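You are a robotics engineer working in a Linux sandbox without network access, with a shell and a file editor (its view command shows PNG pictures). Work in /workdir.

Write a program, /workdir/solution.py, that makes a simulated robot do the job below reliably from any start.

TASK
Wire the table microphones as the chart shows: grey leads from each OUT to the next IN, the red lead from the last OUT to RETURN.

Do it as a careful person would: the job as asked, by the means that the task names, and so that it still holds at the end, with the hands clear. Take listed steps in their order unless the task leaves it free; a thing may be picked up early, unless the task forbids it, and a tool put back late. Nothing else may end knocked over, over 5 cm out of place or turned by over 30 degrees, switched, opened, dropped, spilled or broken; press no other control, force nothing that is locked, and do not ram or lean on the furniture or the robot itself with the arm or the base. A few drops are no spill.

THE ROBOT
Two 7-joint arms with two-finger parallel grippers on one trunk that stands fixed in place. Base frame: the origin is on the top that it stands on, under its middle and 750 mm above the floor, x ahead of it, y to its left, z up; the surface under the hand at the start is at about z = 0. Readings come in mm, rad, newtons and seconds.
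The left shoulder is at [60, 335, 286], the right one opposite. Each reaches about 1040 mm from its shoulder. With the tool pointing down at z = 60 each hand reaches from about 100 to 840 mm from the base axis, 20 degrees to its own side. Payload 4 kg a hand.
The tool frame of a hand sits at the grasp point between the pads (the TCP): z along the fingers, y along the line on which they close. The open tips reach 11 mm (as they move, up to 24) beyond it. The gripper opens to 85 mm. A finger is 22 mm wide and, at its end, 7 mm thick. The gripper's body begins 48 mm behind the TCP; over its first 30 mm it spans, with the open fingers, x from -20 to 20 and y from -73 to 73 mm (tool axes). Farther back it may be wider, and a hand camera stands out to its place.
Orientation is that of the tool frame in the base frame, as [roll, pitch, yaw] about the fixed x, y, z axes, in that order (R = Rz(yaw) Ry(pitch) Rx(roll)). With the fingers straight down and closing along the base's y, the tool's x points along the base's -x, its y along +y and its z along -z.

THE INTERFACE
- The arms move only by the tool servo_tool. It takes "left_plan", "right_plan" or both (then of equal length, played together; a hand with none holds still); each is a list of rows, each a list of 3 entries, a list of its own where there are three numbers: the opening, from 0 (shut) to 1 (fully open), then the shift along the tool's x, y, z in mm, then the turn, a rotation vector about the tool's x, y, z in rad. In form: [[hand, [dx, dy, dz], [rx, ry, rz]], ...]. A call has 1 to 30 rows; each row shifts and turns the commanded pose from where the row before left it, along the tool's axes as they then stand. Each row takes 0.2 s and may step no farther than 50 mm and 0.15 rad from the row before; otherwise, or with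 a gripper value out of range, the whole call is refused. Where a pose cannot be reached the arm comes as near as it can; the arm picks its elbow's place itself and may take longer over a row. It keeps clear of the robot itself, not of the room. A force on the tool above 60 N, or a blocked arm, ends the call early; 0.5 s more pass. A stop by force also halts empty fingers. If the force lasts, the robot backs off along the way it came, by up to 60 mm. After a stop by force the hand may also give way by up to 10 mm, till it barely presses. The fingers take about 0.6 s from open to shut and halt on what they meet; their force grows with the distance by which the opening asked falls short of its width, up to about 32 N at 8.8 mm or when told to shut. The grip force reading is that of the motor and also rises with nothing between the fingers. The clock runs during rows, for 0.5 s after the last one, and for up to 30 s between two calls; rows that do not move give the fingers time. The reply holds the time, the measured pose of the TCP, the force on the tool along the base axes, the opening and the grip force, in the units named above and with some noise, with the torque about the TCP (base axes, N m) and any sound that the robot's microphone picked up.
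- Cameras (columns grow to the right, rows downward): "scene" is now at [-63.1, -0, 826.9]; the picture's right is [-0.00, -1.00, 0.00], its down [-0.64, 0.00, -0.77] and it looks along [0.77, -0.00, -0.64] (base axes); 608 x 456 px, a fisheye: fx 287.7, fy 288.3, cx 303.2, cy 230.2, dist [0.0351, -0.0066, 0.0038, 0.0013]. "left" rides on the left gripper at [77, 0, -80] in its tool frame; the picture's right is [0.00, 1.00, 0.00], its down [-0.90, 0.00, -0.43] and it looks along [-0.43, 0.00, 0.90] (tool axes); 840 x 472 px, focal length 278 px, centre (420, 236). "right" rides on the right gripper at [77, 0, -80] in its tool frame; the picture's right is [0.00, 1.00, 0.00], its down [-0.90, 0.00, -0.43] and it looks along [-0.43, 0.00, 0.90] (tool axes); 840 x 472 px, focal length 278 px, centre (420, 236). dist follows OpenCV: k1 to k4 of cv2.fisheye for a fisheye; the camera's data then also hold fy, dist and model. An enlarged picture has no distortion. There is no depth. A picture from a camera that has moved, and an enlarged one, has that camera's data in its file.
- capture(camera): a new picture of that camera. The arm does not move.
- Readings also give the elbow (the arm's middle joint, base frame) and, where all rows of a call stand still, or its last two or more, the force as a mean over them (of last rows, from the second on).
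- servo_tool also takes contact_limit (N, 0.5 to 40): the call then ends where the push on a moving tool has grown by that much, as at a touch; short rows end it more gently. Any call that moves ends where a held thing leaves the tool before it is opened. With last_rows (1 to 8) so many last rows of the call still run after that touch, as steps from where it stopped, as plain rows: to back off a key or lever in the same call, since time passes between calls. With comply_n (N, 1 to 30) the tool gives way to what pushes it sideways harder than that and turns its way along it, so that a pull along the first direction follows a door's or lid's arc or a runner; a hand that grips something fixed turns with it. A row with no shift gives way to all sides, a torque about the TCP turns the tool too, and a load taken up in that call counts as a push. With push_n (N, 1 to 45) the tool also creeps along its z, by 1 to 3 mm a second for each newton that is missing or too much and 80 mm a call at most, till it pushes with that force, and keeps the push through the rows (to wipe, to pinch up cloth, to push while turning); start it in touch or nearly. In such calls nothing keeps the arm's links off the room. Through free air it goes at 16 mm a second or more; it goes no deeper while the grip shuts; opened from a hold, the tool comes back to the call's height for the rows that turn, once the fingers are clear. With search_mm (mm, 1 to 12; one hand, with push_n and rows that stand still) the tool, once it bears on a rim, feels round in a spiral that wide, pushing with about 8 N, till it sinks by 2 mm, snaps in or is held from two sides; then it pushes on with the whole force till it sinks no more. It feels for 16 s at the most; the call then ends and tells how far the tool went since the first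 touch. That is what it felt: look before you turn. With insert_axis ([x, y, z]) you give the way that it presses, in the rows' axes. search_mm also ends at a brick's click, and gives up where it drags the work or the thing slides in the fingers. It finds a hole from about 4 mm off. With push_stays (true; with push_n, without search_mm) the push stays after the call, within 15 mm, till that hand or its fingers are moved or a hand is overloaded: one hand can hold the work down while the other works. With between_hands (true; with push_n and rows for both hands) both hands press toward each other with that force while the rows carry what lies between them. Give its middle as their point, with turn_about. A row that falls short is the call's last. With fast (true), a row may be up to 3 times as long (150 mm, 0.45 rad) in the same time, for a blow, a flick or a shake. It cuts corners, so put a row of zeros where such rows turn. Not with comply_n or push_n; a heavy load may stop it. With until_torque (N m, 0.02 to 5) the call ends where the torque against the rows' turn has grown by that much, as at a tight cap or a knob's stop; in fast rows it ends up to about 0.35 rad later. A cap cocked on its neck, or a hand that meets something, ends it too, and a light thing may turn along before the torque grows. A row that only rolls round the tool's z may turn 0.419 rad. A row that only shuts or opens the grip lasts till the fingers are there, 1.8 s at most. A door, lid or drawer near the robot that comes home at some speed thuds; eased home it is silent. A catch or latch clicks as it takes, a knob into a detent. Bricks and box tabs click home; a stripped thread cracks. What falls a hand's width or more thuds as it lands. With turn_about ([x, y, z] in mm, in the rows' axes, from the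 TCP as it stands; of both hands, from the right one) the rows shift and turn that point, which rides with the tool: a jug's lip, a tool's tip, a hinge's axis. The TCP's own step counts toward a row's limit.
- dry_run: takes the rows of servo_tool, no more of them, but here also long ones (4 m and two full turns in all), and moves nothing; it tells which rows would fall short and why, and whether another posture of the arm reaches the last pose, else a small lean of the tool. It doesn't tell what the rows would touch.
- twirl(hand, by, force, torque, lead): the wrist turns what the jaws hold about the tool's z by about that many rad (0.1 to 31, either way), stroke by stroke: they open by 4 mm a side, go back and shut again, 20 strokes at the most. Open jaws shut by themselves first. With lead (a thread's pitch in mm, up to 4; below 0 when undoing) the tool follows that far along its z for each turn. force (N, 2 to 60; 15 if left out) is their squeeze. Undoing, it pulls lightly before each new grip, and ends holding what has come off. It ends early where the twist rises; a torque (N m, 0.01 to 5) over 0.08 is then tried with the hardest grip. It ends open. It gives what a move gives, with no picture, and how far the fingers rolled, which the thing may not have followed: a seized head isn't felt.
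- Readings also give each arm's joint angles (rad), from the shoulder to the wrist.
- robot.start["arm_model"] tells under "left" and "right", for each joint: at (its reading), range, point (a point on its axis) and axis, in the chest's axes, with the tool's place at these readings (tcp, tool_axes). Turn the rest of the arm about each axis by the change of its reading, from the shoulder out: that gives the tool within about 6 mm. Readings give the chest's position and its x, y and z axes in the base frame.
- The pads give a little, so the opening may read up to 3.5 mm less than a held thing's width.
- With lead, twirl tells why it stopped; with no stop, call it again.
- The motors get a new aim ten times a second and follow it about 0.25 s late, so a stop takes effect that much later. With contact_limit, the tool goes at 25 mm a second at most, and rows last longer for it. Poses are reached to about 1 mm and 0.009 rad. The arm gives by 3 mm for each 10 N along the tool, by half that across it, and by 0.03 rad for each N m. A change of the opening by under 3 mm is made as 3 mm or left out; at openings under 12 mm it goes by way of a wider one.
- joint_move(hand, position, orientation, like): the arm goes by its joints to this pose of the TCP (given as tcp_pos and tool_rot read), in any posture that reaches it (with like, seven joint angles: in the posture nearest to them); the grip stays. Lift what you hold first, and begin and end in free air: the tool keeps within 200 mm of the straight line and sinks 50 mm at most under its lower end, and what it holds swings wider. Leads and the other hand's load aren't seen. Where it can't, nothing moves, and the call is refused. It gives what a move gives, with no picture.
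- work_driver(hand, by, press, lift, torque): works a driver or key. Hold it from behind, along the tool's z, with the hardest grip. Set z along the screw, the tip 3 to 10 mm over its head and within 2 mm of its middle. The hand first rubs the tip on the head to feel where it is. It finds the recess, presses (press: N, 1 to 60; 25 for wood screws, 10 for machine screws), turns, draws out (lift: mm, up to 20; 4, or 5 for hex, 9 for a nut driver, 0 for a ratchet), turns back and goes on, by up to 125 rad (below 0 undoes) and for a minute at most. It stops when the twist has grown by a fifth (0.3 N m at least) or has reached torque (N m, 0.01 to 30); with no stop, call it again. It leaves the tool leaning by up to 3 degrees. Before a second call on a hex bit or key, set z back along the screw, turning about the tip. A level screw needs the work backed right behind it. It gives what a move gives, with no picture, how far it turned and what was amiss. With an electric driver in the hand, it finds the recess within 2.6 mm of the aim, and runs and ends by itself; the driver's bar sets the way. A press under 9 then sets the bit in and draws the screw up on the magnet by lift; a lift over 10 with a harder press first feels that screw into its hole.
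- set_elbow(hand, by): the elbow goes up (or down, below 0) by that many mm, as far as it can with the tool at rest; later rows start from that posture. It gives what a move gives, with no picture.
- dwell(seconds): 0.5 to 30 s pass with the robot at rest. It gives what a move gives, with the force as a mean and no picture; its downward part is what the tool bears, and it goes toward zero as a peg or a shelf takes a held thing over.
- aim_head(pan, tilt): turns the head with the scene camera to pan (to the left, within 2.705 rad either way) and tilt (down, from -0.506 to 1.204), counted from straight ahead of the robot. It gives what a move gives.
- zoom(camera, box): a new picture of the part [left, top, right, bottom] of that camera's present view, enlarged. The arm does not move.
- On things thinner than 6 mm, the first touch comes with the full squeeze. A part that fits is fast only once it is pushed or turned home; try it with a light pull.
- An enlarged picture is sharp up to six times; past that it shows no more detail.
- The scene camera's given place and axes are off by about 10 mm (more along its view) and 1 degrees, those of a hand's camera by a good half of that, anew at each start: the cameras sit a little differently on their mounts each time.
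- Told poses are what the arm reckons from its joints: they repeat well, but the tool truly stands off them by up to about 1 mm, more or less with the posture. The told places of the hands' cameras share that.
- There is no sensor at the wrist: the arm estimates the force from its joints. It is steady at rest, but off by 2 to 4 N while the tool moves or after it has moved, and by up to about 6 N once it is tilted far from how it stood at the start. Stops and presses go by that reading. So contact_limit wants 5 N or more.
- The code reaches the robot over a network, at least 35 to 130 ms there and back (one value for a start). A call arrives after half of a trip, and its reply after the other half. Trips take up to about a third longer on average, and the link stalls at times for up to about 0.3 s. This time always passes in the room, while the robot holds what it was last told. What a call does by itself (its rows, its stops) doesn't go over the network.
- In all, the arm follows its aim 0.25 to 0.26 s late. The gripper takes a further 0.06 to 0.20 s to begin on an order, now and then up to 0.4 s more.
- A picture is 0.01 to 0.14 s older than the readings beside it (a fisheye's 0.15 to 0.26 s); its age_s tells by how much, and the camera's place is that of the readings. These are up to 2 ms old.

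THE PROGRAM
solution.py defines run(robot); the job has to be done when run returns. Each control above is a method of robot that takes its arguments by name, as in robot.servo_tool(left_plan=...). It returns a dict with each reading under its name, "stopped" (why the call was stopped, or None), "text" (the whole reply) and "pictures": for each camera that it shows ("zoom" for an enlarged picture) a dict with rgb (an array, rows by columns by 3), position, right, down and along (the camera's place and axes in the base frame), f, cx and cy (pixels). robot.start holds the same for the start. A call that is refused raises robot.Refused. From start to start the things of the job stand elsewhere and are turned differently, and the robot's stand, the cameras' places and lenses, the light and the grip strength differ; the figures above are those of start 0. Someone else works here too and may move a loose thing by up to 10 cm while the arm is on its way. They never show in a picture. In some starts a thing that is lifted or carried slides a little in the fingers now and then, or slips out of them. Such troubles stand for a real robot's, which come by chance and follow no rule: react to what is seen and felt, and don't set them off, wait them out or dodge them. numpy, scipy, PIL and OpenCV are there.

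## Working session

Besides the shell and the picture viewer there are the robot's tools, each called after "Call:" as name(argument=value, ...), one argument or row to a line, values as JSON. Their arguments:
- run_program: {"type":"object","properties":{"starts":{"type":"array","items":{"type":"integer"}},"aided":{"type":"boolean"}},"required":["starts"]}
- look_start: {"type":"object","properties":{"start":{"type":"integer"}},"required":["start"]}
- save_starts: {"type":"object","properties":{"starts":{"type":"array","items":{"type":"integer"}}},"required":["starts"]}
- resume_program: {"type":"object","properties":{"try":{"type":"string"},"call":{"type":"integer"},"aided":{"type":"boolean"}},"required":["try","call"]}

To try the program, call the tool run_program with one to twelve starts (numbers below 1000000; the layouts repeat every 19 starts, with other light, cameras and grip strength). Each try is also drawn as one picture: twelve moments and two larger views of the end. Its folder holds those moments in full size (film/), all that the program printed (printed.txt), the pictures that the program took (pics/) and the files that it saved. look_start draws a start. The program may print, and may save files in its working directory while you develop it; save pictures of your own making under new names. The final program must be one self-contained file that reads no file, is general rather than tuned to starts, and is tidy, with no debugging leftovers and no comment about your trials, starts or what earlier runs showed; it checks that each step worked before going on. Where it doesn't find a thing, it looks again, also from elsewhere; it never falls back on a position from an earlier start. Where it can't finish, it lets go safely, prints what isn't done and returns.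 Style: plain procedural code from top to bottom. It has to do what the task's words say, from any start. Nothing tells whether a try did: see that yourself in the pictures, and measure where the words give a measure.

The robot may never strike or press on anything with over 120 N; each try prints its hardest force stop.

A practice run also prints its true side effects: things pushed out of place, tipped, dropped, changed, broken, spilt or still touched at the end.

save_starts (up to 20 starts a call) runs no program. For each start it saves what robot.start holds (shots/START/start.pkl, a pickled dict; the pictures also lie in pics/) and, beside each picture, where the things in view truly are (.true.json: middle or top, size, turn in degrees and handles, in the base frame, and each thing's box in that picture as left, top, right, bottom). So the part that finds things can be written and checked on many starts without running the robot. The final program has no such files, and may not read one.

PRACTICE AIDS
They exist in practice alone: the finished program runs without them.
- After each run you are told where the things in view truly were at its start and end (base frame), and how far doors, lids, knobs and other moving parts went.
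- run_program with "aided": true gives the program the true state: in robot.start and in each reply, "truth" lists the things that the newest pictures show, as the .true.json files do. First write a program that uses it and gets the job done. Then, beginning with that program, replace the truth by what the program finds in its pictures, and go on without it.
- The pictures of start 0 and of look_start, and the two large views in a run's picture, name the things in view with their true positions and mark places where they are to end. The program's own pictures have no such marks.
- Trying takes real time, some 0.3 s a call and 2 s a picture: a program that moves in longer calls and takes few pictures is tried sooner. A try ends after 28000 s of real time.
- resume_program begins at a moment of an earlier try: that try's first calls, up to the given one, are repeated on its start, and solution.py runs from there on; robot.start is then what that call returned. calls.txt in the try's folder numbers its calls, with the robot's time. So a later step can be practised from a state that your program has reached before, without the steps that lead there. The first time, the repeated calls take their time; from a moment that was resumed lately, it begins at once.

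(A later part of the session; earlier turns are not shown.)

```bash
cd /workdir && cat src/20_row.py src/25_leads.py; cat dev/hook.py dev/hooked.txt dev/sl.sh dev/common.py dev/mkresume.py
```

```text
# ---------------------------------------------------------------- finding the boxes

def grid(pose, xs, ys, height):
    """Points of a level plane, with rows along the pose's heading and columns to its left."""
    return to_world(pose, corners(xs, ys, [height])).reshape(len(xs), len(ys), 3)


def log_colours(view):
    return np.log(blur(view['rgb'], 0.8) + 8.0)


def against_table(colours, table):
    """Brightness, blueness and greenness of log colours, each counted from the table's."""
    red, green, blue = np.moveaxis(colours - table, -1, 0)
    return (red + green + blue) / 3, blue - red, green - (red + blue) / 2


def label_likeness(name, light, blue, green):
    if name == 'MIC 1':
        return ramp(-blue, -0.05, 0.2) * ramp(green, 0.03, 0.1)
    if name == 'MIC 2':
        return ramp(green, 0.05, 0.18) * ramp(blue, 0.05, 0.2)
    if name == 'MIC 3':
        return ramp(blue, 0.42, 0.65) * ramp(green, -0.25, -0.17)
    return ramp(light, -0.25, 0.05) * ramp(blue, 0.1, 0.2) * ramp(-blue, -0.55, -0.4)


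def peaks(score, radius, least):
    """Indices of the local maxima of a map, the highest first."""
    tops = np.argwhere((score >= cv2.dilate(score, np.ones((2 * radius + 1,) * 2))) & (score > least))
    return [tuple(top) for top in tops[np.argsort(-score[tuple(tops.T)])]]


def find_row(view):
    """Rough poses of the boxes from the nearest row of three coloured labels; the chart's lie farther off."""
    points = grid((0, 0, 0), np.arange(-100, 950, 3), np.arange(-750, 750, 3), BOX_TOP)
    colours = sample(log_colours(view), project(view, points), np.nan)
    near = np.hypot(points[..., 0] - 400, points[..., 1]) < 300
    measures = np.nan_to_num(against_table(colours, np.nanmedian(colours[near], 0)))
    labels = [[points[top][:2] for top in peaks(blur(label_likeness(name, *measures), 11), 25, 0.12)[:6]]
              for name in BOXES[1:]]
    rows = []
    for first, second, third in itertools.product(*labels):
        gaps = np.linalg.norm([second - first, third - second], axis=1)
        if 110 < gaps.min() and gaps.max() < 290 and gaps.sum() > 280 and (second - first) @ (third - second) > 0:
            rows.append([first + 0.54 * (first - third), first, second, third])
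    if not rows:
        return None
    row = min(rows, key=lambda places: np.linalg.norm(places[1:], axis=1).sum())
    heading = bearing(row[3] - row[1]) + np.pi / 2
    return {name: np.r_[place - direction(heading)[:2] * LABEL_DEPTH / 2, heading] for name, place in zip(BOXES, row)}


def match(layers, pattern, angles, cell):
    """For each cell of the maps, the pattern's best score over the angles, and that angle.

    The pattern lists patches: layer, weight, from and to along the heading, from and to on both sides.
    """
    reach = np.ceil(max(np.hypot(max(-patch[2], patch[3]), patch[5]) for patch in pattern) / cell)
    offsets = np.arange(-reach, reach + 1) * cell
    best, best_angle = np.full((2, *layers[0].shape), -np.inf, np.float32)
    for angle in angles:
        along, aside, _ = np.moveaxis(grid((0, 0, -angle), offsets, offsets, 0), -1, 0)
        kernels = np.zeros((len(layers), *along.shape), np.float32)
        for layer, weight, back, front, inner, outer in pattern:
            inside = np.min([along - back, front - along, np.abs(aside) - inner, outer - np.abs(aside)], 0)
            patch = ramp(inside, -cell / 2, cell / 2)
            kernels[layer] += weight * patch / patch.sum()
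        score = sum(cv2.filter2D(np.float32(layer), -1, kernel) for layer, kernel in zip(layers, kernels))
        best_angle[score > best] = angle
        best = np.maximum(best, score)
    return best, best_angle


def table_colour(view, pose):
    """The log colour of the table, from the part before the pose that the view shows."""
    pixels = project(view, grid(pose, np.arange(-250, -10, 4), np.arange(-200, 200, 4), 0))
    return np.nanmedian(sample(log_colours(view), pixels, np.nan).reshape(-1, 3), 0)


def find_box(view, name, guess):
    """A box's pose from its label, with the dark front before it and the dark top behind, or None."""
    points = grid(guess, np.arange(-200, 240, 2), np.arange(-250, 250, 2), BOX_TOP)
    colours = sample(log_colours(view), project(view, points), np.nan)
    measures = against_table(colours, table_colour(view, guess))
    label, dark = np.nan_to_num([label_likeness(name, *measures), ramp(-measures[0], 0.2, 0.7)])
    side = BOX_WIDTH[name] / 2
    pattern = [(0, 0.4, 0, 8, -1, side), (0, 0.4, LABEL_DEPTH - 8, LABEL_DEPTH, -1, side),
               (0, 0.3, 0, LABEL_DEPTH, side - 10, side), (0, -0.3, 0, LABEL_DEPTH, side + 1, side + 10),
               (0, -0.3, -10, -2, -1, side), (0, -0.3, LABEL_DEPTH + 1, LABEL_DEPTH + 9, -1, side),
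               (1, 0.2, -12, -3, -1, side), (1, 0.1, LABEL_DEPTH + 2, LABEL_DEPTH + 12, -1, side)]
    score, angle = match([label, dark], pattern, np.arange(-0.6, 0.61, 0.04), 2.0)
    score -= np.linalg.norm(points[..., :2] - guess[:2], axis=-1) / 1000
    top = np.unravel_index(np.argmax(score), score.shape)
    return np.r_[points[top][:2], guess[2] + angle[top]] if score[top] > 0.6 else None


def socket_edges(side):
    """The outlines of a socket's light frame and of its dark hole, in the box's axes."""
    middle, edges = np.array([0.0, side, SOCKET_HEIGHT]), []
    for (wide, high), outward in ((SOCKET_FRAME, -1), (SOCKET_HOLE, 1)):
        for sign in (1, -1):
            edges += [edge(middle + [0, 1.5 - wide, sign * high], middle + [0, wide - 1.5, sign * high],
                           [0, 0, sign * outward], 10),
                      edge(middle + [0, sign * wide, 1.5 - high], middle + [0, sign * wide, high - 1.5],
                           [0, sign * outward, 0], 10)]
    return np.concatenate(edges)


def fit_box(view, name, guess):
    """A box's exact pose from its two sockets, or None."""
    def locate(pose, points):
        return project(view, to_world(pose, points))

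    light = np.log(blur(view['rgb'].mean(2), 0.8) + 20.0)
    edges = np.concatenate([socket_edges(SOCKET_SIDE[name]), socket_edges(-SOCKET_SIDE[name])])
    scale = view['f'] / np.linalg.norm(view['at'] - to_world(guess, [0, 0, SOCKET_HEIGHT]))
    poses = guess + corners(np.arange(-9, 9.1, 1.5), np.arange(-9, 9.1, 1.5), np.arange(-0.08, 0.09, 0.04))
    contrast = edge_contrast(light, np.stack([locate(pose, edges[::2]) for pose in poses]), 1.5 * scale)
    best = poses[np.argmax(np.clip(contrast, -0.3, 0.6).sum(1))]
    pose, good = fit_edges(light, edges, locate, best, [5, 5, 0.08], (max(2.0, 1.5 * scale), 2.0), 0.12)
    shares = [part.mean() for part in np.split(good, 2)]
    return pose if max(shares) > 0.6 and min(shares) > 0.15 else None


# ---------------------------------------------------------------- finding the leads

def lead_likeness(light, blue, green):
    """How much each pixel looks like a grey lead and like the red one."""
    return ramp(blue, 0.07, 0.22) * ramp(light, -0.95, -0.6), ramp(-green, 0.15, 0.4) * ramp(-blue, 0.2, 0.6)


def disc(diameter):
    return cv2.getStructuringElement(cv2.MORPH_ELLIPSE, (diameter, diameter))


def map_table(view, boxes, corner, depth, width):
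    """What lies on a part of the table, seen from above at 1 mm a cell. The part begins at the corner's pose."""
    colours = log_colours(view)
    for name, pose in boxes.items():
        side = BOX_WIDTH[name] / 2 + 2
        outline = project(view, to_world(pose, corners([-2, BOX_DEPTH[name]], [-side, side], [0, BOX_TOP])))
        cv2.fillConvexPoly(colours, cv2.convexHull(np.int32(np.clip(outline, -9999, 9999))), (np.nan,) * 3)
    points = grid(corner, np.arange(depth), np.arange(width), LYING_HEIGHT)
    colours = sample(colours, project(view, points), np.nan)
    seen = np.isfinite(colours[..., 0])
    measures = np.nan_to_num(against_table(colours, np.median(colours[seen], 0) if seen.any() else 0.0))
    grey, red = np.float32(lead_likeness(*measures))
    taken = ~seen | (np.abs(measures[1]) > 0.14) | (measures[0] < -1.0) | (measures[0] > 0.6)
    bulky, wide = [cv2.morphologyEx(np.uint8(taken), cv2.MORPH_OPEN, disc(size)) for size in (11, 33)]
    tint = blur(np.abs(measures[1]), 1.0)
    crest = ramp(tint / np.maximum(cv2.dilate(tint, disc(5)), 0.01), 0.6, 0.92)
    return {'corner': corner, 'points': points, 'grey': grey * (1 - wide), 'red': red, 'crest': np.float32(crest),
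            'taken': np.float32(taken & seen), 'bulky': np.float32(bulky)}


def on_map(table, layer, points, outside=0.0):
    return sample(table[layer], to_own(table['corner'], points)[..., 1::-1], outside)


def find_plugs(table, colour, angles):
    """Poses of the plugs that lie on the map, the clearest first: a body, its shoulders, a boot and a cable."""
    pattern = [(0, 0.5, -12, 12, -1, 6), (0, 0.5, -14, -4, 3, 7), (0, 0.2, -28, -15, -1, 2.5),
               (0, -0.4, -27, -19, 6, 11), (0, -0.2, 31, 39, -1, 5), (1, -0.4, -12, 22, 13, 18)]
    layer = np.minimum(table[colour] + (0.75 * cv2.dilate(table['red'], disc(5)) if colour == 'grey' else 0.0), 1.0)
    score, angle = match([layer, table['taken']], pattern, angles, 1.0)
    score *= (blur(table[colour], 5.0) > 0.22) & (blur(table['bulky'], 4.0) > 0.7)
    plugs = [np.r_[table['points'][top][:2], table['corner'][2] + angle[top]] for top in peaks(score, 14, 0.75)]
    body = corners(np.arange(-12, 9), np.arange(-5, 6), [0])
    return [plug for plug in plugs
            if on_map(table, colour, to_world(plug, body)).mean() > 0.5 and has_cable(table, colour, plug)]


def has_cable(table, colour, plug):
    steps = follow_cable(table, colour, boot_of(plug), 36)
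    thick = on_map(table, 'bulky', cable_run(steps, len(steps)) * [1, 1, 0], 1.0)
    return steps[-1][1][0] < 14 and thick.mean() < 0.7


def boot_of(plug):
    """Where the cable leaves a plug, and its heading there."""
    return np.r_[to_world(plug, [BOOT_END, 0, 0])[:2], plug[2] + np.pi]


def follow_cable(table, colour, boot, length):
    """The likeliest runs of the cable that leaves a boot (x, y, heading).

    Gives for each step the runs' ends, their costs and the ends of the step before that they come from.
    """
    crossing = cv2.dilate(table['red' if colour == 'grey' else 'grey'], disc(3))
    table = {**table, 'cable': np.maximum(table[colour] * table['crest'], 0.65 * crossing)}
    ends = boot + corners([-2, 0, 2], [-2, 0, 2], np.arange(-0.6, 0.61, 0.2))
    costs, steps = np.zeros(len(ends)), []
    bends = np.array([-0.3, -0.15, -0.05, 0.0, 0.05, 0.15, 0.3])
    for _ in range(int(length / CABLE_STEP)):
        parents = np.repeat(np.arange(len(ends)), len(bends))
        bend = np.tile(bends, len(ends))
        heading = ends[parents, 2] + bend
        ends = np.c_[ends[parents, :2] + CABLE_STEP * np.c_[np.cos(heading), np.sin(heading)], heading]
        costs = costs[parents] + CABLE_STEP * (1 - on_map(table, 'cable', ends * [1, 1, 0])) + 5 * bend ** 2
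        ranked = np.argsort(costs)
        cells = np.round(ends[ranked] / [1.5, 1.5, 0.15]) @ [1e7, 1e3, 1]
        kept = ranked[np.sort(np.unique(cells, return_index=True)[1])[:2500]]
        ends, costs = ends[kept], costs[kept]
        steps.append((ends, costs, parents[kept]))
    return steps


def cable_run(steps, count, index=0):
    """The poses along one of the runs of so many steps."""
    run = []
    for ends, _, parents in reversed(steps[:count]):
        run.insert(0, ends[index])
        index = parents[index]
    return np.array(run)


def link_cost(steps, plug):
    """How unlikely it is that a followed grey cable ends at this plug, after its known length."""
    boot = boot_of(plug)[:2]
    return min((costs + np.maximum(np.linalg.norm(ends[:, :2] - boot, axis=1) - 4, 0)
                + 10 * np.maximum(np.abs(wrap(ends[:, 2] - plug[2])) - 0.5, 0)).min()
               + 0.5 * max(abs((number + 1) * CABLE_STEP - GREY_CABLE) - 10, 0)
               for number, (ends, costs, _) in enumerate(steps))


def is_covered(table, colour, plug):
    """Whether a cable of the other colour lies on the plug, or something bulky where the fingers go."""
    top = to_world(plug, corners(np.arange(-11, 10 if colour == 'red' else 22), np.arange(-4, 5), [0]))
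    return (on_map(table, 'grey' if colour == 'red' else 'red', top).mean() > 0.08
            or beside(table, 'bulky', plug, 15, 24) > 0.1)


def beside(table, layer, pose, inner, outer):
    """The share of a layer under the fingers' place on either side of a pose, whichever is larger."""
    return max(on_map(table, layer, to_world(pose, corners(np.arange(-14, 13), side * np.arange(inner, outer), [0])),
                      1.0).mean() for side in (1, -1))


def is_seated(view, colour, seat):
    """Whether the picture shows a plug at its seat in a socket; None where the seat is out of view."""
    points = to_world(seat, np.r_[corners(np.arange(-10, 9), [-4, 0, 4], [SOCKET_HEIGHT + 5]),
                                  corners(np.arange(-23, -14), [-1, 0, 1], [SOCKET_HEIGHT + 2])])
    colours = sample(log_colours(view), project(view, points), np.nan)
    if np.isnan(colours).any():
        return None
    grey, red = lead_likeness(*against_table(colours, table_colour(view, seat)))
    return (grey if colour == 'grey' else red).mean() > 0.6


# ---- dev hooks
import pickle as _pk, time as _tm, traceback as _tb
_LOG = open('log.txt', 'w')
_VIEWS = []
_DEPTH = [0]
def _f(x):
    if isinstance(x, np.ndarray):
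        return '[' + ' '.join('%.4g' % round(v, 2) for v in x.ravel()[:6]) + (' ..' if x.size > 6 else '') + ']'
    if isinstance(x, dict): return '{}'
    if isinstance(x, (list, tuple)): return '(' + ','.join(_f(v) for v in x[:4]) + (',..%d' % len(x) if len(x) > 4 else '') + ')'
    if isinstance(x, float): return '%.3g' % x
    return str(x)
def _log(*a):
    _LOG.write('  ' * _DEPTH[0] + ' '.join(_f(v) for v in a) + '\n'); _LOG.flush()
def _wrap(name):
    fn = globals()[name]
    def inner(*a, **k):
        _log('>', name, *[v for v in a if not isinstance(v, dict)])
        _DEPTH[0] += 1
        try:
            r = fn(*a, **k)
        except Miss as e:
            _DEPTH[0] -= 1; _log('<', name, 'MISS', str(e)); raise
        _DEPTH[0] -= 1
        if r is not None or name.startswith(('plan', 'fi')): _log('<', name, r)
        return r
    globals()[name] = inner
for _n in _HOOKED.split():
    _wrap(_n)
_look = look
def look(rig, hand, target, span):
    v = _look(rig, hand, target, span)
    import sys
    tag = sys._getframe(1).f_code.co_name
    _VIEWS.append(dict({k: x for k, x in v.items() if k != 'rgb'}, tag=tag, call=_N[0], hand=hand, target=target, boxes=dict(rig['boxes']), seated=set(rig['seated']), held=rig.get('lay down'), width=float(reading(rig, hand, 'grip_width')), mount=rig['mount'][hand]))
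    _log('look', len(_VIEWS) - 1, tag, 'call', _N[0])
    _pk.dump(_VIEWS, open('views.pkl', 'wb'))
    return v
_N = [0]
class _Spy:
    def __init__(s, r):
        s.r = r; s.start = dict(r.start); s.Refused = r.Refused
        if 'scene' not in s.start.get('pictures', {}):
            s.start['pictures'] = {c: r.capture(camera=c)['pictures'][c] for c in ('scene', 'left', 'right')}
            _N[0] += 3
            s.start.setdefault('arm_model', {h: {'point': [0, [60, 335 * SIDE[h], 0]]} for h in HANDS})
            s.start['chest position'] = [0, 0, 285.6]
    def __getattr__(s, n):
        def f(**k):
            _N[0] += 1
            try:
                r = getattr(s.r, n)(**k)
            except s.r.Refused as e:
                _log('#%d' % _N[0], n, 'REFUSED', str(e)[:200]); raise
            if n == 'dry_run':
                _log('#%d' % _N[0], 'dry', len(list(k.values())[0]), r['text'][:200].replace('\n', ' | '))
            elif n not in ('zoom', 'capture', 'aim_head'):
                for h in HANDS:
                    if h + '_plan' in k or k.get('hand') == h:
                        g = lambda q: np.array(r[h + '_' + q], float)
                        _log('#%d' % _N[0], h[0].upper(), len(k.get(h + '_plan', [])), *[f'{a}={b}' for a, b in k.items() if 'plan' not in a], g('tcp_pos'), 'F', g('contact_force').round(), 'w', g('grip_width'), 'el', g('elbow').round(), 'q7', g('joint angles')[6], (r['stopped'] or '').replace('the force on the tool changed by as much as was asked','LIMIT').split(';')[0][:150], r.get('heard') or '', *[l[:200] for l in r['text'].split('\n') if not l.startswith(('left_', 'right_', 'left joints', 'right joints', 'time', 'chest', 'head', 'stopped', 'heard'))])
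            return r
        return f
_RIGS = {}
_serve = serve
def serve(rig, *a):
    import copy
    _RIGS[_N[0]] = copy.deepcopy({k: v for k, v in rig.items() if k not in ('robot', 'reply')})
    _pk.dump(_RIGS, open('rigs.pkl', 'wb'))
    _log('STATE at call', _N[0])
    return _serve(rig, *a)
if 'RESUME' in globals():
    _N[0] = RESUME[0]
    def locate_row(rig):
        rig.update(RESUME[1]); return rig['boxes']
_run = run
def run(robot):
    t = _tm.time()
    _run(_Spy(robot))
    print('real', round(_tm.time() - t), 'cpu', round(_tm.process_time()))
serve choose_plug plan_insertion resting_place plan_shift plan_pull hold_down measure_box pick_plug push_home shift_plug pull_cable make_room clear_away is_covered find_plugs fit_box is_seated
#!/bin/bash
# short log
grep -v "^ *#.*dry.*every row\|^ *> fit_box\|^ *< fit_box \[\|^ *> find_plugs\|^ *> is_\|is_covered False\|is_seated True\|^ *look\|> choose_plug\|> clear_away" $1/log.txt | cut -c1-${2:-170}
import json,glob,pickle,cv2,numpy as np,sys
np.set_printoptions(precision=2,suppress=True,linewidth=200)
for f in sorted(glob.glob('/workdir/src/*.py')): exec(compile(open(f).read(),f,'exec'))
def load(p):
    d=json.load(open(p[:-4]+'.json'))
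    return dict(at=np.array(d['position']),axes=np.array([d['right'],d['down'],d['along']]),f=d['f'],centre=np.array([d['cx'],d['cy']])-.5,rgb=cv2.imread(p)[:,:,::-1].copy())
def truth(s):
    seen={}
    for c in ['scene','left','right']:
        for t in json.load(open(f'/workdir/shots/{s%19}/pics/000_{c}.true.json'))['things']:
            seen[(t['name'],tuple(t['centre']))]=t
    boxes={};plugs=[]
    for t in seen.values():
        if 'yaw' not in t: continue
        h=np.radians(t['yaw']+90)
        for n,k in zip(BOXES,('contr','yellow','green','blue')):
            if t['name'].startswith(k): boxes[n]=np.r_[(np.array(t['centre'])-(65 if k=='contr' else 82.5)*direction(h))[:2],wrap(h)]
        if 'plug' in t['name']: plugs.append((t['name'].split()[0],np.r_[t['centre'][:2],wrap(h)]))
    return boxes,plugs
def tile(name,ims,c,w=None):
    if w: ims=[cv2.resize(i,(w,int(i.shape[0]*w/i.shape[1])),interpolation=cv2.INTER_AREA) for i in ims]
    H=max(i.shape[0] for i in ims);W=max(i.shape[1] for i in ims)
    ims=[np.pad(i if i.ndim==3 else np.dstack([i]*3),((0,H-i.shape[0]),(0,W-i.shape[1]),(0,0))) for i in ims]
    while len(ims)%c: ims.append(np.zeros_like(ims[0]))
    cv2.imwrite(name,np.vstack([np.hstack(ims[i:i+c]) for i in range(0,len(ims),c)])[:,:,::-1])
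def views(run_dir):
    V=pickle.load(open(run_dir+'/views.pkl','rb'))
    P=sorted(glob.glob(run_dir+'/pics/*_zoom.png'),key=lambda p:int(p.split('/')[-1].split('_')[0]))
    J=[json.load(open(p[:-4]+'.json')) for p in P]
    k=0
    for v in V:
        while not(abs(J[k]['f']-v['f'])<0.6 and abs(J[k]['cx']-.5-v['centre'][0])<0.6 and abs(J[k]['cy']-.5-v['centre'][1])<0.6): k+=1
        v['path']=P[k]; k+=1
    return V
def rgb(v):
    v['rgb']=cv2.imread(v['path'])[:,:,::-1].copy(); return v['rgb']
import sys,pickle,numpy as np
R=pickle.load(open(sys.argv[1]+'/rigs.pkl','rb')); n=int(sys.argv[2])
open('/workdir/dev/resume.py','w').write('import pickle\nRESUME = (%d, pickle.loads(%r))\n'%(n,pickle.dumps(R[n],2)))
```

Call:
run_program(
  starts=[0,15],
)

```text
start 0: the program ran to its end; ended at 304 s after 188 calls; force stops 0; side effects: none; picture: runs/020_start0/film.png
truly, at the start (base frame, mm): short grey lead middle [541.0, 98.0, 3.0]; grey plug middle [591.0, 24.0, 7.0], turned -176.0 degrees; grey plug middle [501.0, 18.0, 7.0], turned -176.0 degrees; short grey lead middle [387.0, 139.0, 3.0]; grey plug middle [466.0, 96.0, 7.0], turned -149.0 degrees; grey plug middle [389.0, 49.0, 7.0], turned -149.0 degrees; short grey lead middle [200.0, 137.0, 3.0]; grey plug middle [243.0, 61.0, 7.0], turned -178.0 degrees; grey plug middle [153.0, 58.0, 7.0], turned -178.0 degrees; long red lead middle [459.0, 207.0, 2.0]; red plug middle [754.0, 43.0, 7.0], turned 172.0 degrees; red plug middle [130.0, 131.0, 7.0], turned 172.0 degrees; green table microphone middle [296.0, -133.0, 126.0], turned 179.0 degrees; yellow table microphone middle [467.0, -134.0, 126.0], turned 172.0 degrees; wiring chart middle [376.0, -333.0, 133.0], turned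 179.0 degrees; blue table microphone middle [138.0, -127.0, 126.0], turned 173.0 degrees
truly, at the end (base frame, mm): short grey lead middle [567.0, 13.0, 20.0]; grey plug middle [618.0, -81.0, 30.0], turned -170.0 degrees; grey plug middle [510.0, -47.0, 30.0], turned 176.0 degrees; short grey lead middle [392.0, 35.0, 21.0]; grey plug middle [445.0, -42.0, 30.0], turned 175.0 degrees; grey plug middle [331.0, -39.0, 30.0], turned 178.0 degrees; short grey lead middle [246.0, 72.0, 11.0]; grey plug middle [265.0, -38.0, 30.0], turned 179.0 degrees; grey plug middle [156.0, 51.0, 7.0], turned 143.0 degrees; long red lead middle [459.0, 207.0, 2.0]; red plug middle [754.0, 43.0, 7.0], turned 172.0 degrees; red plug middle [130.0, 131.0, 7.0], turned 172.0 degrees; wiring chart middle [376.0, -333.0, 133.0], turned 179.0 degrees; green table microphone middle [296.0, -133.0, 126.0], turned 179.0 degrees; yellow table microphone middle [471.0, -138.0, 126.0], turned 176.0 degrees; blue table microphone middle [138.0, -127.0, 126.0], turned 173.0 degrees
MIC 3 IN - the right hand did not get through
MIC 3 IN - the right hand did not get through
MIC 3 IN - the right hand did not get through
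MIC 3 IN - the right hand did not get through
MIC 3 IN - the right hand did not get through
MIC 3 IN - the right hand did not get through
MIC 3 IN - the right hand did not get through
not done: [('MIC 3', 'IN'), ('MIC 3', 'OUT'), ('CONTROL', 'RETURN')]
real 308 cpu 44

start 15: the program crashed; ended at 175 s after 93 calls; force stops 0; side effects: none; picture: runs/020_start15/film.png
truly, at the start (base frame, mm): short grey lead middle [272.0, 95.0, 3.0]; grey plug middle [346.0, 127.0, 7.0], turned -86.0 degrees; grey plug middle [353.0, 37.0, 7.0], turned -88.0 degrees; short grey lead middle [188.0, 3.0, 3.0]; grey plug middle [274.0, 31.0, 7.0], turned -102.0 degrees; grey plug middle [252.0, -60.0, 7.0], turned -104.0 degrees; short grey lead middle [232.0, -207.0, 5.0]; grey plug middle [305.0, -178.0, 7.0], turned -103.0 degrees; grey plug middle [311.0, -255.0, 7.0], turned -94.0 degrees; long red lead middle [234.0, -93.0, 3.0]; red plug middle [346.0, 224.0, 7.0], turned -88.0 degrees; red plug middle [360.0, -406.0, 7.0], turned -91.0 degrees; green table microphone middle [478.0, -146.0, 126.0], turned -96.0 degrees; blue table microphone middle [485.0, -311.0, 126.0], turned -85.0 degrees; yellow table microphone middle [493.0, 32.0, 126.0], turned -91.0 degrees; control unit middle [471.0, 204.0, 39.0], turned -99.0 degrees
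truly, at the end (base frame, mm): short grey lead middle [322.0, 140.0, 20.0]; grey plug middle [389.0, 177.0, 30.0], turned -99.0 degrees; grey plug middle [404.0, 67.0, 30.0], turned -91.0 degrees; short grey lead middle [278.0, 2.0, 10.0]; grey plug middle [404.0, 1.0, 30.0], turned -91.0 degrees; grey plug middle [260.0, -84.0, 7.0], turned -148.0 degrees; short grey lead middle [232.0, -207.0, 5.0]; grey plug middle [305.0, -178.0, 7.0], turned -103.0 degrees; grey plug middle [311.0, -255.0, 7.0], turned -94.0 degrees; long red lead middle [243.0, -94.0, 3.0]; red plug middle [346.0, 224.0, 7.0], turned -88.0 degrees; red plug middle [360.0, -406.0, 7.0], turned -90.0 degrees; yellow table microphone middle [498.0, 33.0, 126.0], turned -90.0 degrees; control unit middle [471.0, 204.0, 39.0], turned -99.0 degrees; green table microphone middle [478.0, -146.0, 126.0], turned -96.0 degrees; wiring chart middle [690.0, -46.0, 133.0], turned -90.0 degrees
MIC 2 IN - the right hand did not get clear
MIC 2 IN - the left hand did not get clear
MIC 2 IN - the right hand did not get clear
MIC 2 IN - the right hand did not get clear
MIC 2 IN - the left hand did not get clear
MIC 2 IN - the left hand did not get clear
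MIC 2 IN - the left hand did not get clear
Traceback (most recent call last):
  File "solution.py", line 1258, in run
    _run(_Spy(robot))
    ~~~~^^^^^^^^^^^^^
  File "solution.py", line 1175, in run
    park(rig, hand)
    ~~~~^^^^^^^^^^^
  File "solution.py", line 700, in park
    raise Miss(f'the {hand} hand did not get clear')
<run_path>.Miss: the left hand did not get clear
```

```bash
cd /workdir && dev/sl.sh runs/020_start0 | awk '/STATE/{n++} n>=5' | head -70; echo ======; dev/sl.sh runs/020_start15 | awk '/STATE/{n++} n>=3' | head -60
```

```text
STATE at call 115
> serve (MIC 2,OUT) 0
  #116 L 9 [233.7 114 331.8] F [-1 -0 -1] w [85.3] el [-7 349 701] q7 -2.1  
    < find_plugs ([151 55.56 4.65],[244.3 57.42 4.82])
  < choose_plug ([244.3 57.42 4.82],[241.3 84.24 8.01 240.6 87.17 8.06 ..])
  > plan_insertion (MIC 2,OUT) [244.3 57.42 4.82] 1.8
  < plan_insertion {}
  > hold_down right [351.3 -103.1 89.3 10.19 0 0] 3.23
    #121 R 14 [352.6 -103.1 114.9] F [0 0 -0] w [0] el [187 -211 669] q7 0.209  
    #122 R 10 contact_limit=6 [351.1 -102.4 89.8] F [-0 0 1] w [0] el [202 -199 660] q7 0.227 stopped in row 9 (right hand): LIMIT 
    #123 R 5 push_n=24 push_stays=True [351.1 -102.4 89.6] F [-4 -3 24] w [0] el [203 -199 659] q7 0.227  
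  > measure_box (MIC 2,OUT)
    #124 L 10 [299.2 9.7 79.7] F [0 0 -1] w [85.3] el [247 236 651] q7 -2.44  
  > pick_plug grey [244.3 57.42 4.82]
    #126 L 5 [242.6 69 86.9] F [0 2 -0] w [25.6] el [199 261 677] q7 -2.51  
    < find_plugs ([244.2 58.41 4.82])
    #128 L 2 [242.5 70 44.3] F [0 1 -1] w [25.6] el [241 221 650] q7 -2.5  
    #129 L 5 contact_limit=8 [242.7 70.5 27.5] F [-0 1 -0] w [25.6] el [254 201 636] q7 -2.49  
    #130 L 2 [242.7 70.5 27.6] F [-0 1 -0] w [15.3] el [254 201 636] q7 -2.49  
  < pick_plug ([244.2 58.41 4.82],2.59)
  #131 L 13 [266.6 3.8 51.3] F [2 1 -0] w [15.3] el [247 201 640] q7 -2.53  
  > push_home left (MIC 2,OUT) 0.25 2.59
    #133 L 5 [266.1 -9.3 51] F [0 2 -0] w [15.3] el [245 193 638] q7 -2.54  
    #134 L 22 contact_limit=20 [265.2 -29.6 50.6] F [1 4 -0] w [15.3] el [241 178 634] q7 -2.56 stopped in row 22 (left hand): LIMIT snap
  < push_home True
  #135 L 2 [265.1 -29.5 50.7] F [1 2 -0] w [26.7] el [243 181 634] q7 -2.54  
  #136 L 4 [265.7 -19.4 105.2] F [1 0 -2] w [26.7] el [209 223 665] q7 -2.52  
  #137 R 3 [350.9 -102.9 104.1] F [1 -0 -1] w [0] el [193 -207 666] q7 0.216  
  #138 R 8 [330.2 -280.4 400.2] F [0 0 -2] w [0] el [25 -359 704] q7 0.194  
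STATE at call 138
> serve (MIC 3,IN) 0
  #139 L 8 [234 112.8 332.7] F [1 2 -2] w [85.3] el [2 358 702] q7 -2.15  
    < find_plugs ([155.1 47.05 4.12])
  < choose_plug ([155.1 47.05 4.12],[169 66.65 6.87 171.5 68.3 6.87 ..])
  > plan_insertion (MIC 3,IN) [155.1 47.05 4.12] 1.8
  < plan_insertion {}
  > hold_down right [85.37 -72.75 91.02 6.16 0.2 0] 4.45
    #144 R 28 [297.8 -241.6 389.6] F [-1 -0 -1] w [0] el [20 -378 702] q7 1.25 stopped in row 14 (right hand): the arm was blocked (upper arm on something outside)  the r
  < hold_down MISS the right hand did not get through
< serve MISS the right hand did not get through
STATE at call 144
> serve (MIC 3,IN) 0
  #145 R 3 [330.1 -280 400.5] F [-1 1 -1] w [0] el [27 -364 704] q7 1.2   hardest press of base, trunk or arm so far: 48 N stops so far: 1
  #146 L 3 [234.1 112.8 332.6] F [1 2 -2] w [85.3] el [2 358 702] q7 -2.15   hardest press of base, trunk or arm so far: 48 N stops so far: 1
    < find_plugs ([154.5 47.12 4.12])
  < choose_plug ([154.5 47.12 4.12],[168.3 66.73 6.86 170.8 68.38 6.86 ..])
  > plan_insertion (MIC 3,IN) [154.5 47.12 4.12] 1.8
  < plan_insertion {}
  > hold_down right [84.74 -73.03 91.02 6.16 0.2 0] 4.45
    #151 R 19 [297.3 -240.5 389.3] F [-0 -0 0] w [0] el [19 -378 702] q7 1.19 stopped in row 5 (right hand): the arm was blocked (upper arm on something outside)  the rig
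  < hold_down MISS the right hand did not get through
< serve MISS the right hand did not get through
STATE at call 151
> serve (MIC 3,IN) 1
  #152 R 3 [330.2 -280.6 400.4] F [-1 1 -2] w [0] el [28 -363 704] q7 1.15   hardest press of base, trunk or arm so far: 48 N stops so far: 2
  #153 L 4 [323.7 107.5 331.6] F [-1 0 -0] w [85.3] el [77 331 706] q7 -2.06   hardest press of base, trunk or arm so far: 48 N stops so far: 2
    < find_plugs ([153.3 49.05 3.95])
  < choose_plug ([153.3 49.05 3.95],[173.9 70.56 7.09 176 72.73 7.09 ..])
  > plan_insertion (MIC 3,IN) [153.3 49.05 3.95] 1.8
  < plan_insertion {}
  > hold_down right [85.04 -72.62 91.02 6.16 0.2 0] 4.45
    #158 R 20 [298 -241.5 390.4] F [1 0 -1] w [0] el [17 -377 702] q7 1.15 stopped in row 5 (right hand): the arm was blocked (upper arm on something outside)  the right 
  < hold_down MISS the right hand did not get through
< serve MISS the right hand did not get through
STATE at call 158
> serve (MIC 3,IN) 1
  #159 R 3 [329.5 -280.7 399.4] F [1 1 -0] w [0] el [26 -363 704] q7 1.11   hardest press of base, trunk or arm so far: 48 N stops so far: 3
  #160 L 3 [323.6 107.5 331.7] F [-1 0 -1] w [85.3] el [76 331 706] q7 -2.06   hardest press of base, trunk or arm so far: 48 N stops so far: 3
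    < find_plugs ([153.5 50.27 3.95])
  < choose_plug ([153.5 50.27 3.95],[174.2 71.77 7.09 176.4 73.83 7.04 ..])
======
STATE at call 60
> serve (MIC 1,OUT) 0
  #61 L 12 [328.5 281.2 399.7] F [0 0 -0] w [26.9] el [19 330 705] q7 1.73  
  #62 R 15 [203.8 -52 89.8] F [0 0 -0] w [85.1] el [233 -230 656] q7 1.41  
  #64 R 8 [241.4 -45.9 332.6] F [-0 1 0] w [84.8] el [86 -332 706] q7 1.89  
    < find_plugs ([310.6 -178.5 -0.21],[258.3 -59.75 -0.21],[280.2 30.6 -0.21],[315.1 -257.6 -0.21])
  < choose_plug ([280.2 30.6 -0.21],[253.8 34.94 3.34 250.8 34.81 3.19 ..])
  > plan_insertion (MIC 1,OUT) [280.2 30.6 -0.21] 1.8
  < plan_insertion {}
  > hold_down right [447.1 87.82 89.3 3.91 0 0] 3.08
    #69 R 18 [447.5 88.5 113.6] F [-1 1 0] w [0] el [299 -142 577] q7 -0.199  
    #70 R 10 contact_limit=6 [447.2 88 90.3] F [-1 -2 3] w [0] el [304 -136 568] q7 -0.209 stopped in row 10 (right hand): LIMIT 
    #71 R 5 push_n=24 push_stays=True [447.3 88.1 90.2] F [-6 -8 25] w [0] el [304 -136 569] q7 -0.209  
  > measure_box (MIC 1,OUT)
    #72 L 18 [349 34.8 79.9] F [-0 0 -1] w [85.1] el [244 206 643] q7 1.39  
  > pick_plug grey [280.2 30.6 -0.21]
    #74 L 5 [268.8 34 86.2] F [1 1 -1] w [25.9] el [204 203 661] q7 1.3  
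    < find_plugs ([276.1 30.44 -0.17])
    #76 L 2 [264.2 32.5 45.2] F [-1 1 -1] w [25.9] el [208 155 639] q7 1.04  
    #77 L 5 contact_limit=8 [265.1 32.1 26.3] F [0 0 -3] w [25.6] el [206 133 628] q7 0.883  
    #78 L 2 [265.2 31.9 26.5] F [0 0 -3] w [25.9] el [206 133 628] q7 0.883  
    #79 L 2 [265.1 32 26.4] F [0 0 -3] w [25.9] el [206 133 628] q7 0.883  
    #80 L 2 [264.2 32 26.8] F [-1 1 -2] w [25.9] el [206 133 628] q7 0.88  
    #81 L 2 [264.1 32.9 26.9] F [-0 1 -1] w [25.9] el [205 133 628] q7 0.876  
    #82 L 2 [264.3 32.9 26.5] F [-0 1 -1] w [15.4] el [206 133 628] q7 0.874  
  < pick_plug ([276.1 30.44 -0.17],1.49)
  #83 L 15 [360.6 2.2 50] F [-0 2 -1] w [15.4] el [265 170 616] q7 1.32  
  > push_home left (MIC 1,OUT) 0.25 1.49
    #85 L 5 [375 0.8 50.5] F [-0 0 -1] w [15.4] el [274 174 613] q7 1.37  
    #86 L 2 [373.9 0.4 49.6] F [-0 1 -1] w [15.4] el [274 173 612] q7 1.37  
    #87 L 2 [373.8 0.4 49.6] F [-0 1 -2] w [15.4] el [273 172 612] q7 1.36  
    #88 L 2 [373.8 1.5 50.9] F [-0 2 -1] w [15.4] el [273 174 613] q7 1.36  
    #89 L 2 [373.6 1.5 49.6] F [0 1 -1] w [15.4] el [274 172 612] q7 1.37  
    #90 L 23 contact_limit=20 [394.6 0.5 49.9] F [0 0 -3] w [15.4] el [286 178 606] q7 1.44 stopped in row 22 (left hand): LIMIT snap
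  < push_home True
  #91 L 2 [393.5 0.5 49.9] F [-1 1 -1] w [27.2] el [286 179 607] q7 1.43  
  #92 L 4 [384.8 0.6 104.6] F [-0 1 -0] w [26.9] el [153 130 644] q7 2.23  
  #93 R 3 [447.1 87.6 101.4] F [0 1 0] w [0] el [301 -139 573] q7 -0.206  
< clear_away MISS the right hand did not get clear
STATE at call 93
> serve (MIC 2,IN) 0
< serve MISS the left hand did not get clear
STATE at call 93
> serve (MIC 2,IN) 1
< serve MISS the right hand did not get clear
STATE at call 93
> serve (MIC 2,IN) 1
< serve MISS the right hand did not get clear
STATE at call 93
> serve (MIC 2,IN) 2
< serve MISS the left hand did not get clear
STATE at call 93
> serve (MIC 2,IN) 2
< serve MISS the left hand did not get clear
STATE at call 93
> serve (MIC 2,IN) 3
< serve MISS the left hand did not get clear
```

```bash
cd /workdir && grep "#144\|#151" runs/020_start0/log.txt; sed -n '/^144\b/p' runs/020_start0/calls.txt | cut -c1-600; ls runs/020_start0 runs/020_start0/film; cat shots/0/pics/000_scene.true.json | head -c 1500
```

```text
    #144 R 28 [297.8 -241.6 389.6] F [-1 -0 -1] w [0] el [20 -378 702] q7 1.25 stopped in row 14 (right hand): the arm was blocked (upper arm on something outside)  the right upper arm leant on something, up to 52 N hardest press of base, trunk or arm so far: 48 N stops so far: 1
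    #151 R 19 [297.3 -240.5 389.3] F [-0 -0 0] w [0] el [19 -378 702] q7 1.19 stopped in row 5 (right hand): the arm was blocked (upper arm on something outside)  the right upper arm leant on something, up to 43 N hardest press of base, trunk or arm so far: 48 N stops so far: 2
144 249.9 s servo_tool
runs/020_start0:
calls.txt
film
film.png
log.txt
pics
printed.txt
rigs.pkl
solution.py
views.pkl

runs/020_start0/film:
00_0s.png
01_19s.png
02_39s.png
03_62s.png
04_80s.png
05_99s.png
06_127s.png
07_152s.png
08_183s.png
09_218s.png
10_260s.png
11_304s.png
{"time_s": 0.0, "things": [{"name": "short grey lead", "centre": [541.0, 98.0, 3.0], "corners": [[594.0, 120.0, 2.0], [486.0, 110.0, 2.0], [500.0, 40.0, 7.0], [589.0, 47.0, 7.0]], "top_z": 7.0, "box": [263, 281, 288, 311]}, {"name": "grey plug", "centre": [591.0, 24.0, 7.0], "size": [15.0, 13.0, 49.0], "yaw": -176.0, "tilt": 90, "foot_top_z": [0.0, 13.0], "box": [287, 281, 301, 286]}, {"name": "grey plug", "centre": [501.0, 18.0, 7.0], "size": [15.0, 13.0, 49.0], "yaw": -176.0, "tilt": 90, "foot_top_z": [0.0, 13.0], "box": [288, 301, 302, 307]}, {"name": "short grey lead", "centre": [387.0, 139.0, 3.0], "corners": [[425.0, 182.0, 2.0], [333.0, 125.0, 2.0], [377.0, 68.0, 7.0], [454.0, 115.0, 7.0]], "top_z": 7.0, "box": [243, 316, 278, 351]}, {"name": "grey plug", "centre": [466.0, 96.0, 7.0], "size": [15.0, 13.0, 49.0], "yaw": -149.0, "tilt": 90, "foot_top_z": [0.0, 13.0], "box": [264, 308, 278, 316]}, {"name": "grey plug", "centre": [389.0, 49.0, 7.0], "size": [15.0, 13.0, 49.0], "yaw": -149.0, "tilt": 90, "foot_top_z": [0.0, 13.0], "box": [277, 328, 292, 338]}, {"name": "short grey lead", "centre": [200.0, 137.0, 3.0], "corners": [[253.0, 159.0, 2.0], [146.0, 149.0, 2.0], [152.0, 81.0, 7.0], [242.0, 84.0, 7.0]], "top_z":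 7.0, "box": [237, 369, 272, 412]}, {"name": "grey plug", "centre": [243.0, 61.0, 7.0], "size": [15.0, 13.0, 49.0], "yaw": -178.0, "tilt": 90, "foot_top_z": [0.0, 13.0], "box": [270, 374, 288, 380]}, {"name": "grey plug", "centre": [153.0, 58.0, 7.0], "size":
```

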